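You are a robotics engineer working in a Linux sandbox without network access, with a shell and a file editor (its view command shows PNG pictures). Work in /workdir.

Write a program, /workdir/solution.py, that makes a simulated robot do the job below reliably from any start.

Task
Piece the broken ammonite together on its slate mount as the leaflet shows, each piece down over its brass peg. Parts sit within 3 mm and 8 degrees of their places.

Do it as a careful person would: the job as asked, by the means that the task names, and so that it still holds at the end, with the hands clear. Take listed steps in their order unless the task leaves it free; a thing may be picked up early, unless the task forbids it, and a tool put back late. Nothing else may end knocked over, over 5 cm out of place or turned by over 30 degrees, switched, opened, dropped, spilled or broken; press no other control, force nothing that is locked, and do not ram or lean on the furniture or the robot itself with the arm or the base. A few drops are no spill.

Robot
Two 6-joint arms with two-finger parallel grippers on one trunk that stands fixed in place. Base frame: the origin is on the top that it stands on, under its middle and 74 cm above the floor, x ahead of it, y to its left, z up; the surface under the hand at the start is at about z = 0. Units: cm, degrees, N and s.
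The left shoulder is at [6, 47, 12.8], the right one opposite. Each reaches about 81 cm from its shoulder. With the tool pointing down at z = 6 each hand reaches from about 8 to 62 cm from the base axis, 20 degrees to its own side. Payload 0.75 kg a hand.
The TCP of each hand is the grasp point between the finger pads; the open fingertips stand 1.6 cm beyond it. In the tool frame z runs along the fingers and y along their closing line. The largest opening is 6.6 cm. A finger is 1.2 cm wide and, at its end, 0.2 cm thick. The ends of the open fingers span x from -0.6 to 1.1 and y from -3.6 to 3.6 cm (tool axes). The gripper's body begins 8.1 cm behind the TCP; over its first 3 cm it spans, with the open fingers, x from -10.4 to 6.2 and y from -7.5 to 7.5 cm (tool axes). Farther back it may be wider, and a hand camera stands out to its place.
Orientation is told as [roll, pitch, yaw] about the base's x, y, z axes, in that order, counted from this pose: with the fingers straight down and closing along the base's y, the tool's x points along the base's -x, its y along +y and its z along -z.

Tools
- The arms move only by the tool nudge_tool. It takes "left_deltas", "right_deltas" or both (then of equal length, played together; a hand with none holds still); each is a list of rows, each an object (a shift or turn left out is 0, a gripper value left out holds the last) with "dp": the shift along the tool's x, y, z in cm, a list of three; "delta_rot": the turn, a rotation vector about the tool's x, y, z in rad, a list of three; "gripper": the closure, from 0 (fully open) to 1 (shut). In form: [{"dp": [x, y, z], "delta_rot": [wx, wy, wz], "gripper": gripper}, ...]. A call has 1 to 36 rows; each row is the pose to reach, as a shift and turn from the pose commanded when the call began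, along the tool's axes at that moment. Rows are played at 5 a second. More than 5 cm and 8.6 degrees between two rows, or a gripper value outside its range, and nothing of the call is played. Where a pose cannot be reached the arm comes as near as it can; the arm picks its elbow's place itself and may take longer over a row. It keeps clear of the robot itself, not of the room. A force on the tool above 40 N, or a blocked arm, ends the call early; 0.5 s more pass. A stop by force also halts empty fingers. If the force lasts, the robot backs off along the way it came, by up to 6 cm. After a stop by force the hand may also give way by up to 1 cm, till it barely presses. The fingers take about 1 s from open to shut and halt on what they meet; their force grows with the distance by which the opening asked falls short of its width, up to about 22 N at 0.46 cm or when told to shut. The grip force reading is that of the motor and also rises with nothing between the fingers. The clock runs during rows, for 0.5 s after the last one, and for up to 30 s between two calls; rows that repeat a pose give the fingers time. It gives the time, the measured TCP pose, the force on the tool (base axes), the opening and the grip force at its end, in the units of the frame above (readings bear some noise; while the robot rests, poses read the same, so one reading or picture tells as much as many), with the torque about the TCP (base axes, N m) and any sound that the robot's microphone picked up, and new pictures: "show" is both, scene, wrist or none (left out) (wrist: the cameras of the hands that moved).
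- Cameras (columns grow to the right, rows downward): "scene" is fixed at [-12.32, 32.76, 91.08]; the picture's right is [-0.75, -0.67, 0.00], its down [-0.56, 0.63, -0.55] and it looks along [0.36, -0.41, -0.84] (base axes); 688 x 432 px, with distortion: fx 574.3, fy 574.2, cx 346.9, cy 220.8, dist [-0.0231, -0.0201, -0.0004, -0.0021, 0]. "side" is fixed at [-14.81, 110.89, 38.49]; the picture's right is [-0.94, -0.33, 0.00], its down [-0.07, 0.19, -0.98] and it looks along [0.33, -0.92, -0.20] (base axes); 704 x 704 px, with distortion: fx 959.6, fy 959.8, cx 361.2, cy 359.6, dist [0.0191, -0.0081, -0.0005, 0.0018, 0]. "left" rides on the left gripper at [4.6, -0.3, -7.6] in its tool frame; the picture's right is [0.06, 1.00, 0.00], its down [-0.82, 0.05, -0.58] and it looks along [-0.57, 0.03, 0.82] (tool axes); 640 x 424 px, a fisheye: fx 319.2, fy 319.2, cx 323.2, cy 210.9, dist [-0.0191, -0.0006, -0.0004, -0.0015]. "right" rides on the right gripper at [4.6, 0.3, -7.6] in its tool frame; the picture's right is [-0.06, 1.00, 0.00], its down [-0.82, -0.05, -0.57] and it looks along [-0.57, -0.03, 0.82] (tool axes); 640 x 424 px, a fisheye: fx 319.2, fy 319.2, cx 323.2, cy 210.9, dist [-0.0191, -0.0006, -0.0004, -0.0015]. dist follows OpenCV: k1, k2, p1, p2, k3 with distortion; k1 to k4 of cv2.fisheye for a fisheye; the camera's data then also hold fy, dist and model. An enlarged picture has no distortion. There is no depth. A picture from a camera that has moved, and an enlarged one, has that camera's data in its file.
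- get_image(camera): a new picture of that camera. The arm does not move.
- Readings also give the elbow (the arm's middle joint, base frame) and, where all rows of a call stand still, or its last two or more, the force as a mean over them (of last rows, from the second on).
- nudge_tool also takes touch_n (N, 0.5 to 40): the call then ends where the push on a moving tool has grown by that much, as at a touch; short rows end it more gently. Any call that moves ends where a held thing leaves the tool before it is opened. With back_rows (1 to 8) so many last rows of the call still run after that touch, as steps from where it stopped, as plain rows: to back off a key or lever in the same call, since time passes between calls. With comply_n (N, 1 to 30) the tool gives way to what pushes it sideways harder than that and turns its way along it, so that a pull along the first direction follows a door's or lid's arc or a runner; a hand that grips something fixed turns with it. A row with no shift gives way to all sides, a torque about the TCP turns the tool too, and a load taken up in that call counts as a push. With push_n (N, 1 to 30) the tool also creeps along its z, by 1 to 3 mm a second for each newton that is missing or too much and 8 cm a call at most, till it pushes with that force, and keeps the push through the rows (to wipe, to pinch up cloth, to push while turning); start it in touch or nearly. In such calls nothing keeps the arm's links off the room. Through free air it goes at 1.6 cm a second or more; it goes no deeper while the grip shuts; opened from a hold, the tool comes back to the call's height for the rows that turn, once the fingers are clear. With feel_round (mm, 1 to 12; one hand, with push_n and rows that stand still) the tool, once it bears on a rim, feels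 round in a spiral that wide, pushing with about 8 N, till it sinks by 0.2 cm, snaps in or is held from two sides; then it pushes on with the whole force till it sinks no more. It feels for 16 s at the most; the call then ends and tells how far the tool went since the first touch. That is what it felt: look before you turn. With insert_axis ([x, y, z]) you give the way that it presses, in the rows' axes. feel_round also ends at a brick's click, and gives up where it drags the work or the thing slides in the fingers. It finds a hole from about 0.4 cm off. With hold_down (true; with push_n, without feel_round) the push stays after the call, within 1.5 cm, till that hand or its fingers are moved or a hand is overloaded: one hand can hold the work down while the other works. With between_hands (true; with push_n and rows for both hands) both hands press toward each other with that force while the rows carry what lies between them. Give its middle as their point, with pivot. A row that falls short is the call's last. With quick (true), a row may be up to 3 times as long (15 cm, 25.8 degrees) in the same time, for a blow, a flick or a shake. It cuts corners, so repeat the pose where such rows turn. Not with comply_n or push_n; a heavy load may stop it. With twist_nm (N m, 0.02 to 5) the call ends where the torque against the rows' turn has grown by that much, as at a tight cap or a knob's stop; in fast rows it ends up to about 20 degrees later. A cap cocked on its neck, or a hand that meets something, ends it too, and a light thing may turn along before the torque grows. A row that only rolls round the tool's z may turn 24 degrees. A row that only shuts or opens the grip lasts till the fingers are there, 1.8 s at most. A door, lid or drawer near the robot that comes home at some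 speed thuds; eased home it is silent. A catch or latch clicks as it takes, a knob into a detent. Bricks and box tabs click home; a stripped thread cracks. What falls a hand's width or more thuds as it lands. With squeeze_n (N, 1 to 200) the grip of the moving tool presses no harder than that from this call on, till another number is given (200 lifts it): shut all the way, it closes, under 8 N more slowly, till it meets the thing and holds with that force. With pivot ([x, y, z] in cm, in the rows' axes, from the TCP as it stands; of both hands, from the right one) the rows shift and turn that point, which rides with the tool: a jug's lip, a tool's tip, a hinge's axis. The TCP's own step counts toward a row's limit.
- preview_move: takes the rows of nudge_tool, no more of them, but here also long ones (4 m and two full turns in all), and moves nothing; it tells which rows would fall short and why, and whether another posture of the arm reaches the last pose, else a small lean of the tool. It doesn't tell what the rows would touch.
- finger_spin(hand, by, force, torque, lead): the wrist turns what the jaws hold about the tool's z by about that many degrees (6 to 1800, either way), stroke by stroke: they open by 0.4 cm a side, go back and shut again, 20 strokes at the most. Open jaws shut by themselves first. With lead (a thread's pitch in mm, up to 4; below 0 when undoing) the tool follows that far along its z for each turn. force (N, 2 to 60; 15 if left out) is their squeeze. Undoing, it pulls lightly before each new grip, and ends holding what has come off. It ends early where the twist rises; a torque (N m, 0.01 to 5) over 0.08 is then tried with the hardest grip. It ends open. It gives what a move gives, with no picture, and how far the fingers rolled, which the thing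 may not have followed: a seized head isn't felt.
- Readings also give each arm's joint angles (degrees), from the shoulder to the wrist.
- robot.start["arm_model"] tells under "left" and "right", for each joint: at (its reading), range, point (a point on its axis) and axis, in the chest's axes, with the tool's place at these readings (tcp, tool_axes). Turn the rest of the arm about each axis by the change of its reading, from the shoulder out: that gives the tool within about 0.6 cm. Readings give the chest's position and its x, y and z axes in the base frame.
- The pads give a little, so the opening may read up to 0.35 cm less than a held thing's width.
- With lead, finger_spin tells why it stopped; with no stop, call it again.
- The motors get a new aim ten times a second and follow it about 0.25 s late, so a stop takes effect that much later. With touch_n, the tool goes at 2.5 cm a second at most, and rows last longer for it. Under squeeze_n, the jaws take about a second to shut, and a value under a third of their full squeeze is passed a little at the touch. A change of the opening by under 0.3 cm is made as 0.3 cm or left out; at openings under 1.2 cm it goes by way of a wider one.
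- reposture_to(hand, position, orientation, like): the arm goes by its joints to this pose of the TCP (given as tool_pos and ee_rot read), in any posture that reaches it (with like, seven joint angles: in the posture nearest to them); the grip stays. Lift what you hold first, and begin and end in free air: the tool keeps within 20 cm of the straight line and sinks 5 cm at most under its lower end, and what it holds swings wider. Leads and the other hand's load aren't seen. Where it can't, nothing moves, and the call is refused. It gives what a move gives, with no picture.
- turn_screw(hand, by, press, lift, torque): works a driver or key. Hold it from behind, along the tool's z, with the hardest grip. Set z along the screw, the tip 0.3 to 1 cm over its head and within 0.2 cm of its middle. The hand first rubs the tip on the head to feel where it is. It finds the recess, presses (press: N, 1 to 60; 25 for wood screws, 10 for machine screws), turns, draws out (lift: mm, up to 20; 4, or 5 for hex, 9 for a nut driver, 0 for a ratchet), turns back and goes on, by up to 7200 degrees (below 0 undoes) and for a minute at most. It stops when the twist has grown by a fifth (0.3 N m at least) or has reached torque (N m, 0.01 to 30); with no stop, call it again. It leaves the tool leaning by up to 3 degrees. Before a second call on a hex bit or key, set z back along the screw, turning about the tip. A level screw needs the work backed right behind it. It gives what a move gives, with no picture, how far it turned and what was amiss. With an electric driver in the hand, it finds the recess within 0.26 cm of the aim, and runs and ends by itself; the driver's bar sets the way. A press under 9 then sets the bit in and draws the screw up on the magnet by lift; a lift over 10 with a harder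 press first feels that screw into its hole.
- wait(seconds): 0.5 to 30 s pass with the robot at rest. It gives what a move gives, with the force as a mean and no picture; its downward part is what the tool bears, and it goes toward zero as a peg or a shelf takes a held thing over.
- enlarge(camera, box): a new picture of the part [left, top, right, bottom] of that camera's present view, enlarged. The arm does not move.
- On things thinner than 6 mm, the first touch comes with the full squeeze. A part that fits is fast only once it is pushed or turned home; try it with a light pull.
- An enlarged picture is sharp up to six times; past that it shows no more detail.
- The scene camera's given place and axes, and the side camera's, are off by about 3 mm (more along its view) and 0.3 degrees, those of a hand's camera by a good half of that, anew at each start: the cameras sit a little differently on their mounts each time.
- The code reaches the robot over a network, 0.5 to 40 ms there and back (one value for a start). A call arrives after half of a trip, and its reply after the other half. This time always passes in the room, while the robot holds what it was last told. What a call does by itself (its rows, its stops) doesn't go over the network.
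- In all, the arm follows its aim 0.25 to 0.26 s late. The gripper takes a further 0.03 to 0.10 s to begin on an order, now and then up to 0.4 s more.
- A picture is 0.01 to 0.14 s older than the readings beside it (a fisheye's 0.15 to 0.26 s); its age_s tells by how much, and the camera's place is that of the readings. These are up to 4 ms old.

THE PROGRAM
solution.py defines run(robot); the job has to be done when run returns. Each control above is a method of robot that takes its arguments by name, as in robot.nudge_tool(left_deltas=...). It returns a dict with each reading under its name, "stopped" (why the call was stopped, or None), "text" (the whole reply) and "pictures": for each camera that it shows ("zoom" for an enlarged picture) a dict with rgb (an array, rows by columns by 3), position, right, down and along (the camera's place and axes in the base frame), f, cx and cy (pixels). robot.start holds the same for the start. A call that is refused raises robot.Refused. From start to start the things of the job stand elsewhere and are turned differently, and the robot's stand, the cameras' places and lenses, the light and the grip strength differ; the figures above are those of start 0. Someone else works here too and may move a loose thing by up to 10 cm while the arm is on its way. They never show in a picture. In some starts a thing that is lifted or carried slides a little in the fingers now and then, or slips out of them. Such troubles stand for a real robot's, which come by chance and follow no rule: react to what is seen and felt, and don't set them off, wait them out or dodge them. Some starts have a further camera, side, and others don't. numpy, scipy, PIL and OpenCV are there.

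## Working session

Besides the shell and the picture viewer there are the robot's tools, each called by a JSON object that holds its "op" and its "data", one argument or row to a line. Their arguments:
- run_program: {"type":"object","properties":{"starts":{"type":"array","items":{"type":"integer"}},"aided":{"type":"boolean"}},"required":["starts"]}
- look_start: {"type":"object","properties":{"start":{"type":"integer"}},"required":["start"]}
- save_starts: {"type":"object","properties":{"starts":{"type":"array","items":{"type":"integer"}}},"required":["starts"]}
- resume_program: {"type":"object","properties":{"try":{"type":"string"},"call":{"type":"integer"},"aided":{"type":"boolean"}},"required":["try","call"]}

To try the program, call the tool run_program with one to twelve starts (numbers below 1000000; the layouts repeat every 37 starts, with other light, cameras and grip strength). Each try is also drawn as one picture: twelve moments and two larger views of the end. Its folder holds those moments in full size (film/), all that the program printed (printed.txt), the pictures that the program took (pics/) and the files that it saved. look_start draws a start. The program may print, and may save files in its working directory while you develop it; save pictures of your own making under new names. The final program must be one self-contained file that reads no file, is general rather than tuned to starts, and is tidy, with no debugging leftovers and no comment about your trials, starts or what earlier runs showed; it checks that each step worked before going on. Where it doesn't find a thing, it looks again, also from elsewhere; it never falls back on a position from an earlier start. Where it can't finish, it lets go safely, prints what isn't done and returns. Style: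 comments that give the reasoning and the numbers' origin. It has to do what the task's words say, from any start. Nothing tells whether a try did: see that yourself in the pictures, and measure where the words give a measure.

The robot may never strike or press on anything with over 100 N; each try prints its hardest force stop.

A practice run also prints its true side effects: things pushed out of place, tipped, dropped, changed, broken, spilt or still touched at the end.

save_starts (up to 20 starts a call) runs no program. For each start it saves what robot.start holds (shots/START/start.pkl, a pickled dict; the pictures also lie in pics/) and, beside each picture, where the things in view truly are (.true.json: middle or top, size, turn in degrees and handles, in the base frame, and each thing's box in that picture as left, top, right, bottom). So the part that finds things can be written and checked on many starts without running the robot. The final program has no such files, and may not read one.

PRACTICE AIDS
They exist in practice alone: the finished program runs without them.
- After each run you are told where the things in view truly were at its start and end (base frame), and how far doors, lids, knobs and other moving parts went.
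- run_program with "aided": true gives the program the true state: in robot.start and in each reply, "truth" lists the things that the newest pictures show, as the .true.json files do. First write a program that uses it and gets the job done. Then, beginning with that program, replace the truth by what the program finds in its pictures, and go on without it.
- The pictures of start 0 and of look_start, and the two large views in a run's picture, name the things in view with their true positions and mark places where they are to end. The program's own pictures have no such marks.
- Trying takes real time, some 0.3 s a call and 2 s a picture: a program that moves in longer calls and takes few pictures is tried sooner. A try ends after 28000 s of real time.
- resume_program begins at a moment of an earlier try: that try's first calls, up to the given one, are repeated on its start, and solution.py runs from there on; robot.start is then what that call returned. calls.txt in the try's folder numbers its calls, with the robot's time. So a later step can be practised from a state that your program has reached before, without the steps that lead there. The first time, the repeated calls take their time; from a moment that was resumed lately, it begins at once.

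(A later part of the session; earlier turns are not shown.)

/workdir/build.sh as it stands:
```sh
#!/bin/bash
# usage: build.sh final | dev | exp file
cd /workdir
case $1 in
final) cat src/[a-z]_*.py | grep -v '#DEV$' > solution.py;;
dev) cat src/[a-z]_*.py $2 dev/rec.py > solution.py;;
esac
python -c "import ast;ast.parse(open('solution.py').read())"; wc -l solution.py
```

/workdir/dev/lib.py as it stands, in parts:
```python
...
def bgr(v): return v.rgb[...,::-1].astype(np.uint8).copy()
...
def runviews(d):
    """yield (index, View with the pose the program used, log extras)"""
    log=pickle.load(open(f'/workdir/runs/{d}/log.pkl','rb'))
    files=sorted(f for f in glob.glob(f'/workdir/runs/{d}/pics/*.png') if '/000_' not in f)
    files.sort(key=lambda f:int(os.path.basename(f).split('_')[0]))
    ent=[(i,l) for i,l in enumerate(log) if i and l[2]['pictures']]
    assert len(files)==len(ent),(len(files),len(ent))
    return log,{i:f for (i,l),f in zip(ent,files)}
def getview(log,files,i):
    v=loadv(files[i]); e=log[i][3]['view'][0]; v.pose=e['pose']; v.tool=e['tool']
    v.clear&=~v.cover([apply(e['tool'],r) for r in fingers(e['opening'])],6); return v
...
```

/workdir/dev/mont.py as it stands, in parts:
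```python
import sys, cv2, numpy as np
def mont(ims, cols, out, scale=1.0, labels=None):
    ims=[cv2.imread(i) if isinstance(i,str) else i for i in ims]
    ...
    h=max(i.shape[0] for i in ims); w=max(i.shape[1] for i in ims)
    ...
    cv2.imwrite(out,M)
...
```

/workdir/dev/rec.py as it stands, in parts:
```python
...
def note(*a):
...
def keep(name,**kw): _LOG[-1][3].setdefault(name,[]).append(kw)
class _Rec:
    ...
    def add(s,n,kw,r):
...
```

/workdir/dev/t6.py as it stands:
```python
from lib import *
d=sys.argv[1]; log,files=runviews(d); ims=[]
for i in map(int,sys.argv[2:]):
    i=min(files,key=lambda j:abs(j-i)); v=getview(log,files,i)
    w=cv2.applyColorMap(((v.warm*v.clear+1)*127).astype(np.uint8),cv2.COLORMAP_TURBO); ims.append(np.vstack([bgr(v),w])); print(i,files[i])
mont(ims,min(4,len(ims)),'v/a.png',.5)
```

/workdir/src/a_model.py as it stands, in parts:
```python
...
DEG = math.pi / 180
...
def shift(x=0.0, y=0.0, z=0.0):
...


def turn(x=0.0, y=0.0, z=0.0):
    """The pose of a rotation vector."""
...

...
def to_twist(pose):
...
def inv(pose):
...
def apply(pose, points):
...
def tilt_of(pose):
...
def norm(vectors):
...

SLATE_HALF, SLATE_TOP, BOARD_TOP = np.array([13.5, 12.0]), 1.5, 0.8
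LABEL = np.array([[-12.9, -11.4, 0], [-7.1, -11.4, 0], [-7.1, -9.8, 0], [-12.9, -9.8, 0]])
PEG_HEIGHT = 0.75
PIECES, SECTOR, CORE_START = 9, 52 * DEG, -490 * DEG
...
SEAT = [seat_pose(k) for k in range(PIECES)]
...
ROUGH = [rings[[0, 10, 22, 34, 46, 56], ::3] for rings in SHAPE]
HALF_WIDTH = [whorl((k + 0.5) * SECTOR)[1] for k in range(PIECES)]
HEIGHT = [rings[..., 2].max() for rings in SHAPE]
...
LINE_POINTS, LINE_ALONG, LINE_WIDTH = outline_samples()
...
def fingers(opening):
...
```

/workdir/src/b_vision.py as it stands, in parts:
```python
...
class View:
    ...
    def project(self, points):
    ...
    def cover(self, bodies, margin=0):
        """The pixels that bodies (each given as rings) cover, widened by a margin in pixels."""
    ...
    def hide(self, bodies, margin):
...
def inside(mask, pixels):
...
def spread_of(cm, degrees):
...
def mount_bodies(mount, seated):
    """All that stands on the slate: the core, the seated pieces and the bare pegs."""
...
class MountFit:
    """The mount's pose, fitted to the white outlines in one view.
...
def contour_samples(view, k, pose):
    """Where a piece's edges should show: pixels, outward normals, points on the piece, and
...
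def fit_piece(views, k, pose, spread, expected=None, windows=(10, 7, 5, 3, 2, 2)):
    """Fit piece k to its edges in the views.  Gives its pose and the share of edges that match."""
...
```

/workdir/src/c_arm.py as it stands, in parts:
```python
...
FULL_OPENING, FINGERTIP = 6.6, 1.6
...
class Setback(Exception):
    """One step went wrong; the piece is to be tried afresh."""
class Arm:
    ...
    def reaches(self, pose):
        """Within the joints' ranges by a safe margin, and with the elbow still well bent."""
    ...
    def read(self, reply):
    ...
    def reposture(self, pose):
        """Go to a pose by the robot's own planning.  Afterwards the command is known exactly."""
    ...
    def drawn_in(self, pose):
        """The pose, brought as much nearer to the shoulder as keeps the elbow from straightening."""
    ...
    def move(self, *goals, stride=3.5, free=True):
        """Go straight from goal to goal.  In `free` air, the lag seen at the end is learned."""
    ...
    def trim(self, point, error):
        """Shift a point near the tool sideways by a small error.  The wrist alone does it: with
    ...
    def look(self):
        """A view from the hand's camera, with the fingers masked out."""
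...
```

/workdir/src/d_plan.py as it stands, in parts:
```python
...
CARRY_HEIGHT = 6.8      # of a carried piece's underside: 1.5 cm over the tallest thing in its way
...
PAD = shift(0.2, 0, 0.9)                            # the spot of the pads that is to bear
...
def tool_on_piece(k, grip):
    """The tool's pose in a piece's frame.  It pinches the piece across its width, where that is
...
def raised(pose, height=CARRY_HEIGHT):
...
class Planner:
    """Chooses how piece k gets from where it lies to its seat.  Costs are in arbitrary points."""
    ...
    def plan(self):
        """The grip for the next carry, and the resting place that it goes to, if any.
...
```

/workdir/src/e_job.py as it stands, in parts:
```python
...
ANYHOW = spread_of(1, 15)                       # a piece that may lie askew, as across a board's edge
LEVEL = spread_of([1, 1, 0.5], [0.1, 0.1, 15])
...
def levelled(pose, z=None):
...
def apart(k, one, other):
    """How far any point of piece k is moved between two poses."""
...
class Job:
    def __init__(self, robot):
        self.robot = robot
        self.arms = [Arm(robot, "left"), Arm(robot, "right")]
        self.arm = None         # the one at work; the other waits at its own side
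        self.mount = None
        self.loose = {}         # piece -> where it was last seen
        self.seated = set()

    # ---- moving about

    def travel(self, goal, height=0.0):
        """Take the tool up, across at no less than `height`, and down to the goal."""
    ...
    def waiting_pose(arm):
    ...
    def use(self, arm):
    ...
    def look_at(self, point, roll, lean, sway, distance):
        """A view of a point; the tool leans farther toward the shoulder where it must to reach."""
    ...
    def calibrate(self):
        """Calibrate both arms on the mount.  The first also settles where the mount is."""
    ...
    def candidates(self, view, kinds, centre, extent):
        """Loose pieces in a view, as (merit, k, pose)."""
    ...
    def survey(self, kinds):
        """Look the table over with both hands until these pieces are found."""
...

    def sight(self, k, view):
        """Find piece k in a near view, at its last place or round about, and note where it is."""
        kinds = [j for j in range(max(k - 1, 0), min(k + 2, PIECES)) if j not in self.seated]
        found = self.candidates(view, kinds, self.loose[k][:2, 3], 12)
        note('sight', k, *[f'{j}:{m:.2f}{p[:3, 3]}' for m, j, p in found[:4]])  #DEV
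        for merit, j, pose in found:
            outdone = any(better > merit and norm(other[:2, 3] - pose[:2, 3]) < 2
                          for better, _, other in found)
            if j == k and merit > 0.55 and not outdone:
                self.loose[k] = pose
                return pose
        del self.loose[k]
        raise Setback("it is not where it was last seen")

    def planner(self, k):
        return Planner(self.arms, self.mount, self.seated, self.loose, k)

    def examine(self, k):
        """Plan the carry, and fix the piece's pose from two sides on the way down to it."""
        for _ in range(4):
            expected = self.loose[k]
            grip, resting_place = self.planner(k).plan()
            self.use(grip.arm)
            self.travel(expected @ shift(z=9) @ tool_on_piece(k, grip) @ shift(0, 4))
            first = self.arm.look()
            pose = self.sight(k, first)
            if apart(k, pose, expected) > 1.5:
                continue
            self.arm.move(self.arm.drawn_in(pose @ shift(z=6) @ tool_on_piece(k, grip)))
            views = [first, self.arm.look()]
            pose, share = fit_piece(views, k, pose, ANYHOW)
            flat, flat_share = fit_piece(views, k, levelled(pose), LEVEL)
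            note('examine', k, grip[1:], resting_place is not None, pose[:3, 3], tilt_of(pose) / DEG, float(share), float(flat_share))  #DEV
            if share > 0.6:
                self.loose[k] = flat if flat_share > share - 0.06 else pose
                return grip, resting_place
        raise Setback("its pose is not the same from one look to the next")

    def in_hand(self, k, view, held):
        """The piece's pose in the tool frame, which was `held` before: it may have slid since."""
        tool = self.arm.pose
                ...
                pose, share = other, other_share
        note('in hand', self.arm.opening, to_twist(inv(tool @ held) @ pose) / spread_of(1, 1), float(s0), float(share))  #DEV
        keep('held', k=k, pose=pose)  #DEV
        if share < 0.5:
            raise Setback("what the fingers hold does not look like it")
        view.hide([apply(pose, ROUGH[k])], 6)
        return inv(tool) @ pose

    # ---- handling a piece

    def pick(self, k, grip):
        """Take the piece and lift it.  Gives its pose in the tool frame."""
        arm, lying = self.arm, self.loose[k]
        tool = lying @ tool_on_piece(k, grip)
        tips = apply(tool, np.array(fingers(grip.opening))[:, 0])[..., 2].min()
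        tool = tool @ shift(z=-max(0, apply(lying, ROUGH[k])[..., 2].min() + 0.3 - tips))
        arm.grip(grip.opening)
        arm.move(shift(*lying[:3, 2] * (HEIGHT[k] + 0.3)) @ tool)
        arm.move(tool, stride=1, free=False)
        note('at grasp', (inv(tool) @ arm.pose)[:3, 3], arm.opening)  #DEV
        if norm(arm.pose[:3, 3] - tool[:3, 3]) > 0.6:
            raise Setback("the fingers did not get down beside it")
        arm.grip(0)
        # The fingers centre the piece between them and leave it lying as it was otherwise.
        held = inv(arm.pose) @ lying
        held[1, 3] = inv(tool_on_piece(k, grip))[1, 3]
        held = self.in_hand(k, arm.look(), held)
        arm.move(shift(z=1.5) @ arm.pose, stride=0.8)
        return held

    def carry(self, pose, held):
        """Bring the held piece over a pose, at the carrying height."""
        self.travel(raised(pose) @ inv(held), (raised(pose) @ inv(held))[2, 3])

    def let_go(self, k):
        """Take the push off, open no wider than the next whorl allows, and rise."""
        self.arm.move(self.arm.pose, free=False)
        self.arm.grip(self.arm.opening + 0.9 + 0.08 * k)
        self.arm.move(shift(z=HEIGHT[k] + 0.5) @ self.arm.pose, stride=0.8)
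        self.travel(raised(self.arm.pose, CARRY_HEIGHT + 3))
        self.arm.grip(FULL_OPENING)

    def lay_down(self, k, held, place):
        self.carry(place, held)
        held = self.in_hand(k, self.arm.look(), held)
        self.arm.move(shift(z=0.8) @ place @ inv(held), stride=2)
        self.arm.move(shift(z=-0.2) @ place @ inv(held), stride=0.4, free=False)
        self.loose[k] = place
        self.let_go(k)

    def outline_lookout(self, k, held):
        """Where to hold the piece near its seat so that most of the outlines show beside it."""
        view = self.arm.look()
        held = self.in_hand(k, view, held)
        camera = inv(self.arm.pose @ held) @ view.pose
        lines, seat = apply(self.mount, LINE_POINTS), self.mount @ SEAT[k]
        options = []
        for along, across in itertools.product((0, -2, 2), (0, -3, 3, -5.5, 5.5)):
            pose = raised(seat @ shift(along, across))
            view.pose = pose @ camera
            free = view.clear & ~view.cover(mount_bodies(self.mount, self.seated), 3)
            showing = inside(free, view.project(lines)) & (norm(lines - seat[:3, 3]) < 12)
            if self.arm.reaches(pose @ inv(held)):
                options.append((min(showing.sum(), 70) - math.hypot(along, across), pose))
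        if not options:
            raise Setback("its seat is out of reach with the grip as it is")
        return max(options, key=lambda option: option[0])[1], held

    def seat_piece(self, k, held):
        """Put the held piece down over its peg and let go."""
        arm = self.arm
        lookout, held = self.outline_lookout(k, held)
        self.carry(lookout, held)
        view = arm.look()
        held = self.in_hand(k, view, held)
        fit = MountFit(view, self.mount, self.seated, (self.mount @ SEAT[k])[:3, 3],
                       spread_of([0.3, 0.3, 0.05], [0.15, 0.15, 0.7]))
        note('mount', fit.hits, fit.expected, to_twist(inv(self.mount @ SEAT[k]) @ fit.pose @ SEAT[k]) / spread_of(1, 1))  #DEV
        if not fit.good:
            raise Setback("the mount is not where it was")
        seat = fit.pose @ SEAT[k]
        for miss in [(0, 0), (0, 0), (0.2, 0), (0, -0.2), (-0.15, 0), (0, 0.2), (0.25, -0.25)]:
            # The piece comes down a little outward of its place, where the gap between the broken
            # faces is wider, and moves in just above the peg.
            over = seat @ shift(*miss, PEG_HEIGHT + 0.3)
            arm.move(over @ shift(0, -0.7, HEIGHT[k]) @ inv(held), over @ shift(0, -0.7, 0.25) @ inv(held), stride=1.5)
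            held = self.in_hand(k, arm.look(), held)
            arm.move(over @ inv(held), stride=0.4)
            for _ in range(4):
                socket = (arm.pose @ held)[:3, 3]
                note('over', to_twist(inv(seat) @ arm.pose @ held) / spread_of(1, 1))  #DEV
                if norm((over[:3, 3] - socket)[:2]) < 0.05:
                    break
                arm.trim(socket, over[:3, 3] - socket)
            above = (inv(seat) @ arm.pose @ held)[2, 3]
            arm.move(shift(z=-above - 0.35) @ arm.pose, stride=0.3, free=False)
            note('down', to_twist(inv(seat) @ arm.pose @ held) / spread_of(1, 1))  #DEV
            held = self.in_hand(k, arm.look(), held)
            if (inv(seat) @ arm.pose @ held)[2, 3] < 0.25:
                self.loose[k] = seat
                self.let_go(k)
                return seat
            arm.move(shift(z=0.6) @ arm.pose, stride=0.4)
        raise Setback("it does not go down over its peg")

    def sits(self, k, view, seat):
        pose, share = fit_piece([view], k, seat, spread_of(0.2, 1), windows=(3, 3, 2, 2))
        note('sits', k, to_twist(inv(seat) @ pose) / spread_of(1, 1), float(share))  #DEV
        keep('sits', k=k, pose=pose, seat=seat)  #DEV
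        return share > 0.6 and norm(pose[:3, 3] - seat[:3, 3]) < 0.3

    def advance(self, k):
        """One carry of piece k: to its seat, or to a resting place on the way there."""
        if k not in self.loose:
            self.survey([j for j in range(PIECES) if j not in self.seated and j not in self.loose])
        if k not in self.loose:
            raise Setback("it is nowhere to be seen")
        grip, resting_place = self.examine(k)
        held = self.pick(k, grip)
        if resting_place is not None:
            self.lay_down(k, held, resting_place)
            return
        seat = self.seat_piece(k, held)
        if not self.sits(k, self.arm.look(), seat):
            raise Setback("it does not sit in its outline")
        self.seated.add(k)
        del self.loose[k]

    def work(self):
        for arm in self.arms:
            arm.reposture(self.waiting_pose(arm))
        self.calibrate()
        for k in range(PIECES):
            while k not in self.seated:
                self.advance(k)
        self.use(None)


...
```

```bash
cd /workdir; cut -c1-240 runs/007_start0/notes.txt | head -90; cd dev; python t6.py 007_start0 129
```

```text
[16] calibrated left 7 2.22 [33.26 -5.77] -89.52 [ 0.    0.15 -0.08  0.15 -0.38  0.92 -0.08 -0.23 -0.27 -0.    0.   -0.48 -0.66  0.37  0.   -0.36  0.47  1.48 -0.66  0.32  0.32]
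[32] calibrated right 7 1.89 [33.26 -5.77] -89.52 [-0.46 -0.04  0.31  0.58 -0.26  1.01 -0.01 -0.04  0.31  0.51 -0.08 -0.33 -0.44 -1.47 -0.    0.09 -0.08 -0.49 -0.56  0.23  0.21]
[35] survey right (19, 20) 2:0.86[ 26.96 -39.33   0.58] 4:0.97[ 37.3  -28.19   0.85] 5:0.91[ 24.83 -26.98   0.78]
[37] survey right (32, 20) 2:1.00[ 26.96 -39.29   0.83] 4:0.98[ 37.32 -28.17   1.01] 5:0.91[ 24.83 -26.98   0.78]
[39] survey right (33, 37) 2:1.00[ 26.96 -39.29   0.83] 4:0.98[ 37.32 -28.17   1.01] 5:0.91[ 24.83 -26.98   0.78] 8:0.95[ 43.93 -38.35   0.98]
[41] survey right (21, 35) 0:0.67[ 40.72 -38.11   0.54] 2:1.00[ 26.96 -39.29   0.83] 4:1.00[ 37.18 -28.31   1.13] 5:0.91[ 24.83 -26.98   0.78] 8:0.98[ 43.94 -38.22   1.05]
[44] survey left (19, 20) 0:0.96[36.   11.54  0.42] 1:0.98[29.77 27.8   0.57] 2:1.00[ 26.96 -39.29   0.83] 3:0.98[43.44 18.72  0.77] 4:1.00[ 37.18 -28.31   1.13] 5:0.91[ 24.83 -26.98   0.78] 6:0.93[27.11 17.2   0.76] 7:0.94[40.27 26.71  0.7
[46] sight 0 0:0.98[35.7  11.56  0.73] 1:0.69[35.61 12.17 -0.99] 1:0.26[35.6  11.44  0.75] 0:0.26[35.46 11.45  1.02]
[48] examine 0 (0, 0, 0.0, 4.119266233790427) False [35.68 11.56  0.72] 0.83 0.98 0.98
[51] at grasp [0.01 0.05 0.04] 4.10
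[53] in hand 2.07 [ 0.01 -0.08 -0.03  0.02  0.3  -0.44] 0.98 0.98
[55] in hand 2.07 [-0.    0.   -0.    0.02  0.14 -0.08] 0.96 0.96
[57] in hand 2.07 [ 0.   -0.   -0.   -0.01 -0.05 -0.07] 0.92 0.92
[57] mount 133 135 [-0.04  0.02  0.02  0.    0.06 -0.04]
[59] in hand 2.07 [-0.    0.    0.01 -0.09  0.14 -0.19] 0.93 0.93
[60] over [ 0.01  0.12  1.25  0.   -0.23 -0.02]
[61] over [-0.01  0.03  1.16 -0.49 -0.01  0.08]
[62] down [ 0.02  0.   -0.02 -0.   -0.34  0.06]
[63] in hand 2.07 [-0.13  0.04  0.14  1.47  1.31  0.12] 0.62 0.68
[69] sits 0 [-0.1   0.03  0.25  0.05  0.57 -0.29] 0.77
[71] sight 1 1:1.00[29.67 27.76  0.7 ] 1:0.33[29.55 27.54  0.48]
[73] examine 1 (0, 0, -0.13962634015954636, 4.291128749235982) False [29.64 27.8   0.66] 1.72 0.99 1.00
[76] at grasp [-0.01 -0.04 -0.09] 4.27
[78] in hand 2.26 [-0.07 -0.07  0.06 -0.01  0.01 -1.7 ] 0.99 0.99
[80] in hand 2.24 [-0.    0.   -0.    0.02  0.05  0.12] 0.98 0.98
[82] in hand 2.24 [-0.01  0.   -0.   -0.05 -0.07  0.22] 0.96 0.96
[82] mount 121 121 [0.02 0.01 0.02 0.15 0.05 0.03]
[84] in hand 2.24 [-0.   -0.    0.   -0.05 -0.01 -0.01] 0.99 0.99
[85] over [ 0.01  0.01  1.48  0.19 -0.31 -0.38]
[86] down [ 0.01  0.04 -0.01  0.19 -0.2  -0.41]
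[87] in hand 2.24 [-0.02  0.    0.02  0.01  0.21  0.02] 0.67 0.67
[93] sits 1 [ 0.04  0.01  0.05 -0.5  -0.22 -0.57] 0.86
[96] sight 2 2:0.94[ 26.93 -39.47   0.91] 3:0.69[ 26.77 -38.92  -0.97] 2:0.35[ 27.06 -39.55   0.6 ] 3:0.21[ 27.04 -39.33   0.36]
[98] examine 2 (0, 0, 0.0, 4.48243270526538) False [ 26.93 -39.44   0.75] 0.64 0.90 0.91
[101] at grasp [0.01 0.07 0.02] 4.51
[103] in hand 2.45 [-0.04 -0.09 -0.02  0.28  0.45 -0.46] 0.97 0.97
[105] in hand 2.45 [-0.03  0.03  0.18 -0.05 -0.18  0.51] 0.78 0.78
[107] in hand 2.45 [ 0.04 -0.04 -0.17  0.02 -0.01 -0.63] 0.96 0.96
[107] mount 97 100 [ 0.02 -0.06 -0.02  0.08  0.06  0.15]
[109] in hand 2.45 [-0.    0.    0.    0.04  0.09 -0.04] 1.00 1.00
[110] over [-0.06  0.09  0.99  0.02  0.07 -0.12]
[111] over [-0.02  0.08  0.98 -0.21 -0.4  -0.22]
[112] over [-0.05  0.03  0.99 -0.5  -0.3   0.08]
[113] over [-0.04  0.05  1.   -0.49 -0.3   0.08]
[115] down [ 0.   -0.02  0.05 -0.74 -0.9   0.21]
[116] in hand 2.45 [-0.06  0.04  0.04  1.34  1.4  -0.14] 0.62 0.67
[122] sits 2 [0.   0.01 0.13 0.56 0.12 0.05] 0.88
[125] sight 3 3:0.99[43.45 18.71  0.77]
[127] examine 3 (0, 0, 0.0, 4.695377357551068) True [43.45 18.72  0.76] 0.34 0.46 0.46
[129] sight 3
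[129] Traceback (most recent call last):
  File "solution.py", line 1145, in run
    try: _run(_Rec(robot))
         ~~~~^^^^^^^^^^^^^
  File "solution.py", line 1116, in run
    Job(robot).work()
    ~~~~~~~~~~~~~~~^^
  File "solution.py", line 1111, in work
    self.advance(k)
    ~~~~~~~~~~~~^^^
  File "solution.py", line 1094, in advance
    grip, resting_place = self.examine(k)
                          ~~~~~~~~~~~~^^^
  File "solution.py", line 950, in examine
    pose = self.sight(k, first)
  File "solution.py", line 937, in sight
    raise Setback("it is not where it was last seen")
<run_path>.Setback: it is not where it was last seen

129 /workdir/runs/007_start0/pics/154_left.png
```

View /workdir/dev/v/a.png

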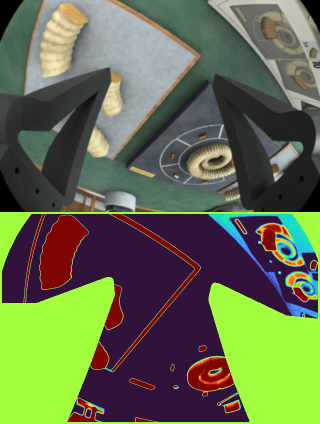

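```bash
cd /workdir/dev; cat > show.py <<'E'
from lib import *
d=sys.argv[1]; log,files=runviews(d); ims=[];lab=[]; sc=float(sys.argv[2])
for i in map(int,sys.argv[3:]):
    i=min(files,key=lambda j:abs(j-i)); v=getview(log,files,i); im=cv2.resize(bgr(v),None,fx=sc,fy=sc,interpolation=cv2.INTER_CUBIC if sc>1 else cv2.INTER_AREA)
    for key in ('held','sits'):
        for e in log[i][3].get(key,[]):
            for a in contour_samples(v,e['k'],e['pose'])[0]: cv2.circle(im,tuple(map(int,((a+.5)*sc-.5).round())),1 if sc>1 else 0,(255,0,255),-1)
    if sc>1: im=im[:int(330*sc),int(160*sc):int(480*sc)]
    ims.append(im); lab.append(i)
mont(ims,min(int(1800/ims[0].shape[1]),len(ims)),'v/a.png',1,lab)
E
python show.py 007_start0 1.4 59 63 69 87 93 105 116 122
```

```text
(no output)
```

View /workdir/dev/v/a.png

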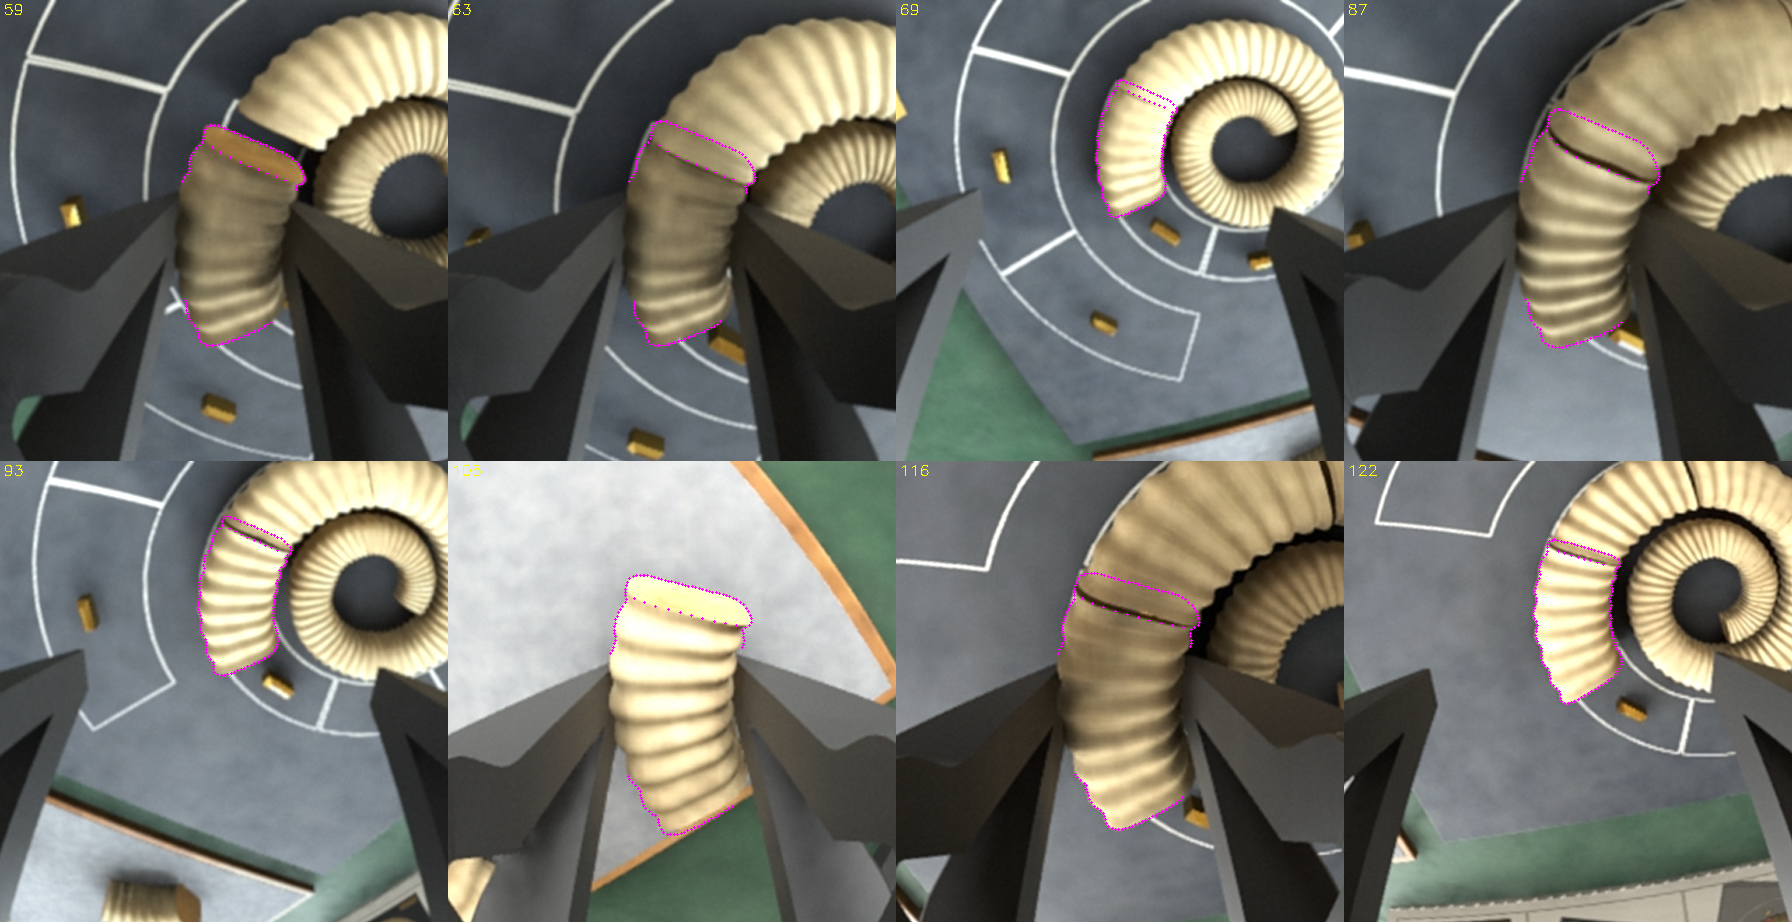

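```bash
cd /workdir; python - <<'E'
p='/workdir/src/a_model.py'; s=open(p).read()
s=s.replace("12.0]), 1.5, 0.8","12.0]), 1.6, 0.8"); open(p,'w').write(s)
p='/workdir/src/e_job.py'; s=open(p).read()
a=s.index("    def sight(self"); b=s.index("    # ---- handling a piece")
s=s[:a]+'''    def sight(self, k, view):
        """Find piece k in a near view, at its last place or round about, and note where it is."""
        kinds = [j for j in range(max(k - 1, 0), min(k + 2, PIECES)) if j not in self.seated]
        found = self.candidates(view, kinds, self.loose[k][:2, 3], 13)
        note('sight', k, *[f'{j}:{m:.2f}{p[:3, 3]}' for m, j, p in found[:4]])  #DEV
        for merit, j, pose in found:
            outdone = any(better > merit and norm(other[:2, 3] - pose[:2, 3]) < 2
                          for better, _, other in found)
            if j == k and merit > 0.65 and not outdone:
                self.loose[k] = pose
                return True
        return False

    def search_near(self, k):
        """Look down on the piece's last place from higher up, then the whole table over."""
        self.arm.grip(FULL_OPENING)
        for roll in sorted((-110, 0, 110), key=lambda roll: abs(roll * DEG - self.arm.joints[5])):
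            if self.sight(k, self.look_at(self.loose[k][:3, 3], roll, 10, 0, 19)):
                return
        del self.loose[k]
        self.survey([k])

    def planner(self, k):
        if k not in self.loose:
            raise Setback("it is nowhere to be seen")
        return Planner(self.arms, self.mount, self.seated, self.loose, k)

    def examine(self, k):
        """Plan the carry, and fix the piece's pose from two sides on the way down to it."""
        for _ in range(4):
            grip, resting_place = self.planner(k).plan()
            expected = self.loose[k]
            self.use(grip.arm)
            self.travel(expected @ shift(z=9) @ tool_on_piece(k, grip) @ shift(0, 4))
            first = self.arm.look()
            if not self.sight(k, first):
                self.search_near(k)
            elif apart(k, self.loose[k], expected) < 1.5:
                self.arm.move(self.arm.drawn_in(self.loose[k] @ shift(z=6) @ tool_on_piece(k, grip)))
                views = [first, self.arm.look()]
                pose, share = fit_piece(views, k, self.loose[k], ANYHOW)
                flat, flat_share = fit_piece(views, k, levelled(pose), LEVEL)
                note('examine', k, grip[1:], resting_place is not None, pose[:3, 3], tilt_of(pose) / DEG, float(share), float(flat_share))  #DEV
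                if max(share, flat_share) > 0.65:
                    self.loose[k] = flat if flat_share > share - 0.06 else pose
                    return grip, resting_place
        raise Setback("its pose is not the same from one look to the next")

    def check_hold(self, k, among_others=False):
        """Update `held`, the piece's pose in the tool frame, for it may have slid.  Gives the view."""
        view, tool = self.arm.look(), self.arm.pose
        expected = tool @ self.held
        if self.arm.opening < HALF_WIDTH[k]:
            self.loose[k], self.held = levelled(expected, BOARD_TOP), None
            raise Setback("it is not in the fingers")
        if among_others:
            view.hide(mount_bodies(self.mount, self.seated), 4)
        pose, share = fit_piece([view], k, expected, spread_of(0.02, 0.2), windows=(3, 2, 2))
        s0 = share  #DEV
        guesses = [(0, spread_of(0.1, [0.3, 0.3, 3]))]
        guesses += [(pitch, spread_of(0.5, [2, 10, 5])) for pitch in (0, -15, 15, -30, 30)]
        for pitch, spread in guesses:
            if share > 0.88:
                break
            guess = tool @ PAD @ turn(y=pitch * DEG) @ inv(PAD) @ self.held
            other, other_share = fit_piece([view], k, guess, spread, windows=(20, 12, 7, 5, 3, 2, 2))
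            if other_share > share + 0.06:
                pose, share = other, other_share
        note('in hand', self.arm.opening, to_twist(inv(expected) @ pose) / spread_of(1, 1), float(s0), float(share))  #DEV
        keep('held', k=k, pose=pose)  #DEV
        if share < 0.5:
            raise Setback("what the fingers hold does not look like it")
        self.held = inv(tool) @ pose
        view.hide([apply(pose, ROUGH[k])], 6)
        return view

'''+s[b:]
a=s.index("    # ---- handling a piece")
s=s[:a]+'''    # ---- handling a piece

    @property
    def piece(self):
        return self.arm.pose @ self.held

    def move_piece(self, *poses, **options):
        self.arm.move(*(pose @ inv(self.held) for pose in poses), **options)

    def carry_over(self, pose):
        tool = raised(pose) @ inv(self.held)
        self.travel(tool, tool[2, 3])

    def pick(self, k, grip):
        arm, lying = self.arm, self.loose[k]
        tool = lying @ tool_on_piece(k, grip)
        tips = apply(tool, np.array(fingers(grip.opening))[:, 0])[..., 2].min()
        tool = tool @ shift(z=-max(0, apply(lying, ROUGH[k])[..., 2].min() + 0.3 - tips))
        arm.grip(grip.opening)
        arm.move(shift(*lying[:3, 2] * (HEIGHT[k] + 0.3)) @ tool)
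        arm.move(tool, stride=1, free=False)
        note('at grasp', (inv(tool) @ arm.pose)[:3, 3], arm.opening)  #DEV
        if norm(arm.pose[:3, 3] - tool[:3, 3]) > 0.6:
            raise Setback("the fingers did not get down beside it")
        arm.grip(0)
        # The fingers centre the piece between them and leave it lying as it was otherwise.
        self.held = inv(arm.pose) @ lying
        self.held[1, 3] = inv(tool_on_piece(k, grip))[1, 3]
        self.check_hold(k)
        arm.move(shift(z=1.5) @ arm.pose, stride=0.8)

    def let_go(self, k):
        """Take the push off, open no wider than the next whorl allows, and rise."""
        self.arm.move(self.arm.pose, free=False)
        self.loose[k], self.held = self.piece, None
        self.arm.grip(self.arm.opening + 0.9 + 0.08 * k)
        self.arm.move(shift(z=HEIGHT[k] + 0.5) @ self.arm.pose, stride=0.8)
        self.travel(raised(self.arm.pose, CARRY_HEIGHT + 3))
        self.arm.grip(FULL_OPENING)

    def lay_down(self, k, place):
        self.move_piece(shift(z=0.8) @ place, stride=2)
        self.move_piece(shift(z=-0.2) @ place, stride=0.4, free=False)
        self.let_go(k)

    def outline_lookout(self, k):
        """Where to hold the piece near its seat so that most of the outlines show beside it."""
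        view = self.check_hold(k)
        camera = inv(self.piece) @ view.pose
        lines, seat = apply(self.mount, LINE_POINTS), self.mount @ SEAT[k]
        options = []
        for along, across in itertools.product((0, -2, 2), (0, -3, 3, -5.5, 5.5)):
            pose = raised(seat @ shift(along, across))
            view.pose = pose @ camera
            free = view.clear & ~view.cover(mount_bodies(self.mount, self.seated), 3)
            showing = inside(free, view.project(lines)) & (norm(lines - seat[:3, 3]) < 12)
            if self.arm.reaches(pose @ inv(self.held)):
                options.append((min(showing.sum(), 70) - math.hypot(along, across), pose))
        if not options:
            raise Setback("its seat is out of reach with the grip as it is")
        return max(options, key=lambda option: option[0])[1]

    def seat_piece(self, k):
        """Put the held piece down over its peg and let go."""
        arm = self.arm
        self.carry_over(self.outline_lookout(k))
        fit = MountFit(self.check_hold(k), self.mount, self.seated, (self.mount @ SEAT[k])[:3, 3],
                       spread_of([0.3, 0.3, 0.05], [0.15, 0.15, 0.7]))
        note('mount', fit.hits, fit.expected, to_twist(inv(self.mount @ SEAT[k]) @ fit.pose @ SEAT[k]) / spread_of(1, 1))  #DEV
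        if not fit.good:
            raise Setback("the mount is not where it was")
        seat = fit.pose @ SEAT[k]
        for miss in [(0, 0), (0, 0), (0.2, 0), (0, -0.2), (-0.15, 0), (0, 0.2), (0.25, -0.25)]:
            # The piece comes down a little outward of its place, where the gap between the broken
            # faces is wider, and moves in just above the peg.
            over = seat @ shift(*miss, PEG_HEIGHT + 0.3)
            self.move_piece(over @ shift(0, -0.7, HEIGHT[k]), over @ shift(0, -0.7, 0.25), stride=1.5)
            self.check_hold(k, among_others=True)
            self.move_piece(over, stride=0.4)
            for _ in range(3):
                error = (over - self.piece)[:3, 3]
                note('over', to_twist(inv(seat) @ self.piece) / spread_of(1, 1))  #DEV
                if norm(error[:2]) < 0.06:
                    break
                arm.trim(self.piece[:3, 3], error)
            arm.move(shift(z=-(inv(seat) @ self.piece)[2, 3] - 0.35) @ arm.pose, stride=0.3, free=False)
            note('down', to_twist(inv(seat) @ self.piece) / spread_of(1, 1))  #DEV
            self.check_hold(k, among_others=True)
            if (inv(seat) @ self.piece)[2, 3] < 0.25:
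                self.let_go(k)
                return seat
            note('BLOCKED')  #DEV
            arm.move(shift(z=0.6) @ arm.pose, stride=0.4)
        raise Setback("it does not go down over its peg")

    def sits(self, k, view, seat):
        view.hide(mount_bodies(self.mount, self.seated), 3)
        pose, share = fit_piece([view], k, seat, spread_of(0.05, 0.3), windows=(3, 3, 2, 2))
        note('sits', k, to_twist(inv(seat) @ pose) / spread_of(1, 1), float(share))  #DEV
        keep('sits', k=k, pose=pose, seat=seat)  #DEV
        return share > 0.6 and norm(pose[:3, 3] - seat[:3, 3]) < 0.3

    def advance(self, k):
        """One carry of piece k: to its seat, or to a resting place on the way there."""
        if k not in self.loose:
            self.survey([j for j in range(PIECES) if j not in self.seated and j not in self.loose])
        grip, resting_place = self.examine(k)
        self.pick(k, grip)
        if resting_place is not None:
            self.carry_over(resting_place)
            self.check_hold(k)
            self.lay_down(k, resting_place)
            return
        seat = self.seat_piece(k)
        if not self.sits(k, self.arm.look(), seat):
            raise Setback("it does not sit in its outline")
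        self.seated.add(k)
        del self.loose[k]

    def recover(self, k):
        """After a setback: rise, put a piece that is still held back where it came from, and open."""
        arm = self.arm
        arm.move(arm.drawn_in(raised(arm.pose, CARRY_HEIGHT + 7)), stride=1.5)
        arm.reposture(arm.pose)
        if self.held is not None and arm.opening > HALF_WIDTH[k]:
            self.carry_over(self.loose[k])
            self.lay_down(k, self.loose[k])
        self.held = None
        arm.grip(FULL_OPENING)

    def work(self):
        for arm in self.arms:
            arm.reposture(self.waiting_pose(arm))
        self.calibrate()
        for k in range(PIECES):
            for _ in range(5):
                try:
                    self.advance(k)
                except Setback as setback:
                    note('SETBACK', k, setback)  #DEV
                    print(f"piece {k + 1}: {setback}")
                    self.recover(k)
                if k in self.seated:
                    break
            else:
                break
        self.use(None)
        print("seated", len(self.seated))


def run(robot):
    Job(robot).work()
'''
s=s.replace("        self.seated = set()\n","        self.seated = set()\n        self.held = None        # the pose of the piece in the hand, in the tool frame\n")
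open(p,'w').write(s)
E
./build.sh dev
```

```text
1186 solution.py
```

{"op": "run_program", "data": {
  "starts": [0,2,6,10],
  "aided": true
}}

```text
start 0: the program ran to its end; ended at 496 s after 305 calls; force stops 0; side effects: none; picture: runs/008_start0/film.png
truly, at the start (base frame, cm): slate mount middle [32.5, -6.0, 1.8], turned -90.0 degrees; ammonite piece middle [43.2, -37.7, 2.8], turned -158.0 degrees; ammonite piece middle [39.3, 26.0, 2.7], turned 10.0 degrees; ammonite piece middle [26.1, 17.4, 2.5], turned -110.0 degrees; ammonite piece middle [24.3, -26.7, 2.4], turned 166.0 degrees; ammonite piece middle [36.5, -28.0, 2.2], turned -146.0 degrees; ammonite piece middle [42.8, 18.2, 2.1], turned 39.0 degrees; ammonite piece middle [25.8, -39.7, 2.0], turned -30.0 degrees; ammonite piece middle [29.1, 27.4, 1.9], turned 46.0 degrees; ammonite piece middle [34.7, 11.3, 1.8], turned -33.0 degrees; fossil board middle [33.5, 21.5, 0.4], turned -90.0 degrees; ammonite leaflet middle [61.5, -7.1, 13.3], turned -91.0 degrees; fossil board middle [33.5, -33.5, 0.4], turned -90.0 degrees
truly, at the end (base frame, cm): slate mount middle [32.5, -6.0, 1.8], turned -90.0 degrees; ammonite piece middle [26.8, -10.4, 3.6], turned 128.0 degrees; ammonite piece middle [25.7, -2.7, 3.5], turned 76.0 degrees; ammonite piece middle [30.6, 2.4, 3.3], turned 24.0 degrees; ammonite piece middle [36.9, 1.8, 3.2], turned -28.0 degrees; ammonite piece middle [39.9, -3.1, 3.0], turned -80.0 degrees; ammonite piece middle [38.1, -7.9, 2.9], turned -133.0 degrees; ammonite piece middle [33.7, -9.4, 2.8], turned 176.0 degrees; ammonite piece middle [30.4, -7.0, 2.7], turned 124.0 degrees; ammonite piece middle [30.1, -3.3, 2.6], turned 72.0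 degrees; duster middle [29.7, -59.6, 2.3], its own corners [[35.3, -58.7, 0.1], [30.1, -68.4, 0.8], [25.6, -68.2, 0.1], [31.3, -48.8, 0.9]], 19% lying open; fossil board middle [33.5, -33.5, 0.4], turned -90.0 degrees; fossil board middle [33.5, 21.5, 0.4], turned -90.0 degrees
seated 9
calls 306 pics 99 cpu 14

start 2: the program ran to its end; ended at 578 s after 305 calls; force stops 0; side effects: none; picture: runs/008_start2/film.png
truly, at the start (base frame, cm): slate mount middle [32.8, -4.8, 1.8], turned -89.0 degrees; ammonite piece middle [36.0, -38.7, 2.8], turned -98.0 degrees; ammonite piece middle [44.0, 29.1, 2.7], turned 134.0 degrees; ammonite piece middle [26.4, 13.0, 2.5], turned -2.0 degrees; ammonite piece middle [15.9, -24.3, 1.6], turned 24.0 degrees; ammonite piece middle [39.2, -24.6, 2.2], turned -44.0 degrees; ammonite piece middle [42.3, 16.3, 2.1], turned 80.0 degrees; ammonite piece middle [25.8, -39.7, 2.0], turned -30.0 degrees; ammonite piece middle [30.8, 27.6, 1.9], turned 69.0 degrees; ammonite piece middle [37.0, 14.2, 1.8], turned 92.0 degrees; fossil board middle [33.5, 21.5, 0.4], turned -90.0 degrees; ammonite leaflet middle [62.1, -3.1, 13.3], turned -89.0 degrees; fossil board middle [33.5, -33.5, 0.4], turned -90.0 degrees
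truly, at the end (base frame, cm): slate mount middle [32.8, -4.9, 1.8], turned -89.0 degrees; ammonite piece middle [36.0, -38.7, 2.8], turned -98.0 degrees; ammonite piece middle [44.0, 29.1, 2.7], turned 134.0 degrees; ammonite piece middle [26.4, 13.0, 2.5], turned -2.0 degrees; ammonite piece middle [15.9, -24.3, 1.6], turned 24.0 degrees; ammonite piece middle [39.2, -24.6, 2.2], turned -44.0 degrees; ammonite piece middle [42.3, 16.3, 2.1], turned 80.0 degrees; ammonite piece middle [25.8, -39.7, 2.0], turned -30.0 degrees; ammonite piece middle [30.7, -5.9, 2.7], turned 124.0 degrees; ammonite piece middle [30.3, -2.1, 2.6], turned 74.0 degrees; duster middle [29.7, -59.6, 2.3], its own corners [[35.3, -58.7, 0.1], [30.1, -68.4, 0.8], [25.6, -68.2, 0.1], [31.3, -48.8, 0.9]], 19% lying open; fossil board middle [33.5, -33.5, 0.4], turned -90.0 degrees; fossil board middle [33.5, 21.5, 0.4], turned -90.0 degrees
piece 3: it is nowhere to be seen
piece 3: it is nowhere to be seen
piece 3: it is nowhere to be seen
piece 3: it is nowhere to be seen
piece 3: it is nowhere to be seen
seated 2
calls 306 pics 130 cpu 55

start 6: the program ran to its end; ended at 989 s after 512 calls; force stops 0; side effects: none; picture: runs/008_start6/film.png
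truly, at the start (base frame, cm): slate mount middle [29.8, -1.5, 1.8], turned -88.0 degrees; ammonite piece middle [40.8, -35.9, 2.8], turned -38.0 degrees; ammonite piece middle [40.4, 31.8, 2.7], turned 61.0 degrees; ammonite piece middle [26.5, 20.1, 2.5], turned 132.0 degrees; ammonite piece middle [17.8, -21.2, 2.0], turned -133.0 degrees; ammonite piece middle [27.0, -26.8, 2.2], turned 44.0 degrees; ammonite piece middle [42.2, 21.2, 2.1], turned 82.0 degrees; ammonite piece middle [25.7, -34.7, 2.0], turned -30.0 degrees; ammonite piece middle [31.0, 28.8, 1.9], turned 79.0 degrees; ammonite piece middle [35.0, 17.7, 1.8], turned 28.0 degrees; fossil board middle [33.3, 26.2, 0.4], turned -88.0 degrees; ammonite leaflet middle [60.1, -0.3, 13.3], turned -93.0 degrees; fossil board middle [33.5, -28.5, 0.4], turned -90.0 degrees
truly, at the end (base frame, cm): slate mount middle [29.8, -1.5, 1.8], turned -88.0 degrees; ammonite piece middle [40.8, -35.9, 2.8], turned -38.0 degrees; ammonite piece middle [40.4, 31.8, 2.7], turned 61.0 degrees; ammonite piece middle [26.5, 20.1, 2.5], turned 132.0 degrees; ammonite piece middle [20.4, -10.9, 3.2], turned 92.0 degrees; ammonite piece middle [37.1, 1.7, 3.0], turned -77.0 degrees; ammonite piece middle [35.5, -3.3, 2.9], turned -130.0 degrees; ammonite piece middle [31.2, -4.8, 2.8], turned 179.0 degrees; ammonite piece middle [27.6, -2.6, 2.7], turned 127.0 degrees; ammonite piece middle [27.2, 1.2, 2.6], turned 75.0 degrees; duster middle [29.7, -54.6, 2.3], its own corners [[35.3, -53.7, 0.1], [30.0, -63.4, 0.8], [25.6, -63.2, 0.1], [31.3, -43.8, 0.9]], 19% lying open; fossil board middle [33.5, -28.5, 0.4], turned -90.0 degrees; fossil board middle [33.3, 26.2, 0.4], turned -88.0 degrees
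piece 5: the right arm was stopped: stopped in row 15 (right hand): the held thing left the tool; the commanded pose is now the measured one
piece 5: it is nowhere to be seen
piece 5: it is nowhere to be seen
piece 6: its pose is not the same from one look to the next
piece 6: its pose is not the same from one look to the next
piece 6: its pose is not the same from one look to the next
piece 6: its pose is not the same from one look to the next
seated 5
calls 513 pics 194 cpu 56

start 10: the program ran to its end; ended at 750 s after 439 calls; force stops 0; side effects: none; picture: runs/008_start10/film.png
truly, at the start (base frame, cm): slate mount middle [28.6, -8.4, 1.8], turned 2.0 degrees; ammonite piece middle [39.3, -40.9, 2.8], turned 6.0 degrees; ammonite piece middle [39.3, 26.0, 2.7], turned 10.0 degrees; ammonite piece middle [27.3, 18.7, 2.5], turned 72.0 degrees; ammonite piece middle [21.6, -28.1, 2.4], turned -31.0 degrees; ammonite piece middle [32.1, -29.7, 2.2], turned 160.0 degrees; ammonite piece middle [40.8, 13.3, 2.1], turned 10.0 degrees; ammonite piece middle [25.8, -39.7, 2.0], turned -30.0 degrees; ammonite piece middle [28.5, 28.7, 1.9], turned -87.0 degrees; ammonite piece middle [44.2, 7.1, 1.0], turned 8.0 degrees; fossil board middle [33.5, 21.5, 0.4], turned -90.0 degrees; ammonite leaflet middle [62.2, -4.9, 13.3], turned -88.0 degrees; fossil board middle [33.5, -33.5, 0.4], turned -90.0 degrees
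truly, at the end (base frame, cm): slate mount middle [28.6, -8.4, 1.8], turned 2.0 degrees; ammonite piece middle [33.2, -14.0, 3.6], turned -140.0 degrees; ammonite piece middle [25.5, -15.3, 3.5], turned 169.0 degrees; ammonite piece middle [20.3, -10.5, 3.3], turned 115.0 degrees; ammonite piece middle [20.8, -4.2, 3.2], turned 64.0 degrees; ammonite piece middle [25.6, -1.0, 3.0], turned 13.0 degrees; ammonite piece middle [30.4, -2.7, 2.9], turned -40.0 degrees; ammonite piece middle [32.0, -7.0, 2.8], turned -92.0 degrees; ammonite piece middle [29.7, -10.5, 2.7], turned -144.0 degrees; ammonite piece middle [25.9, -10.9, 2.6], turned 165.0 degrees; duster middle [29.7, -59.6, 2.3], its own corners [[35.3, -58.7, 0.1], [30.1, -68.4, 0.8], [25.6, -68.2, 0.1], [31.3, -48.8, 0.9]], 19% lying open; fossil board middle [33.5, -33.5, 0.4], turned -90.0 degrees; fossil board middle [33.5, 21.5, 0.4], turned -90.0 degrees
piece 1: it is not in the fingers
piece 6: it is nowhere to be seen
seated 9
calls 440 pics 145 cpu 27
```

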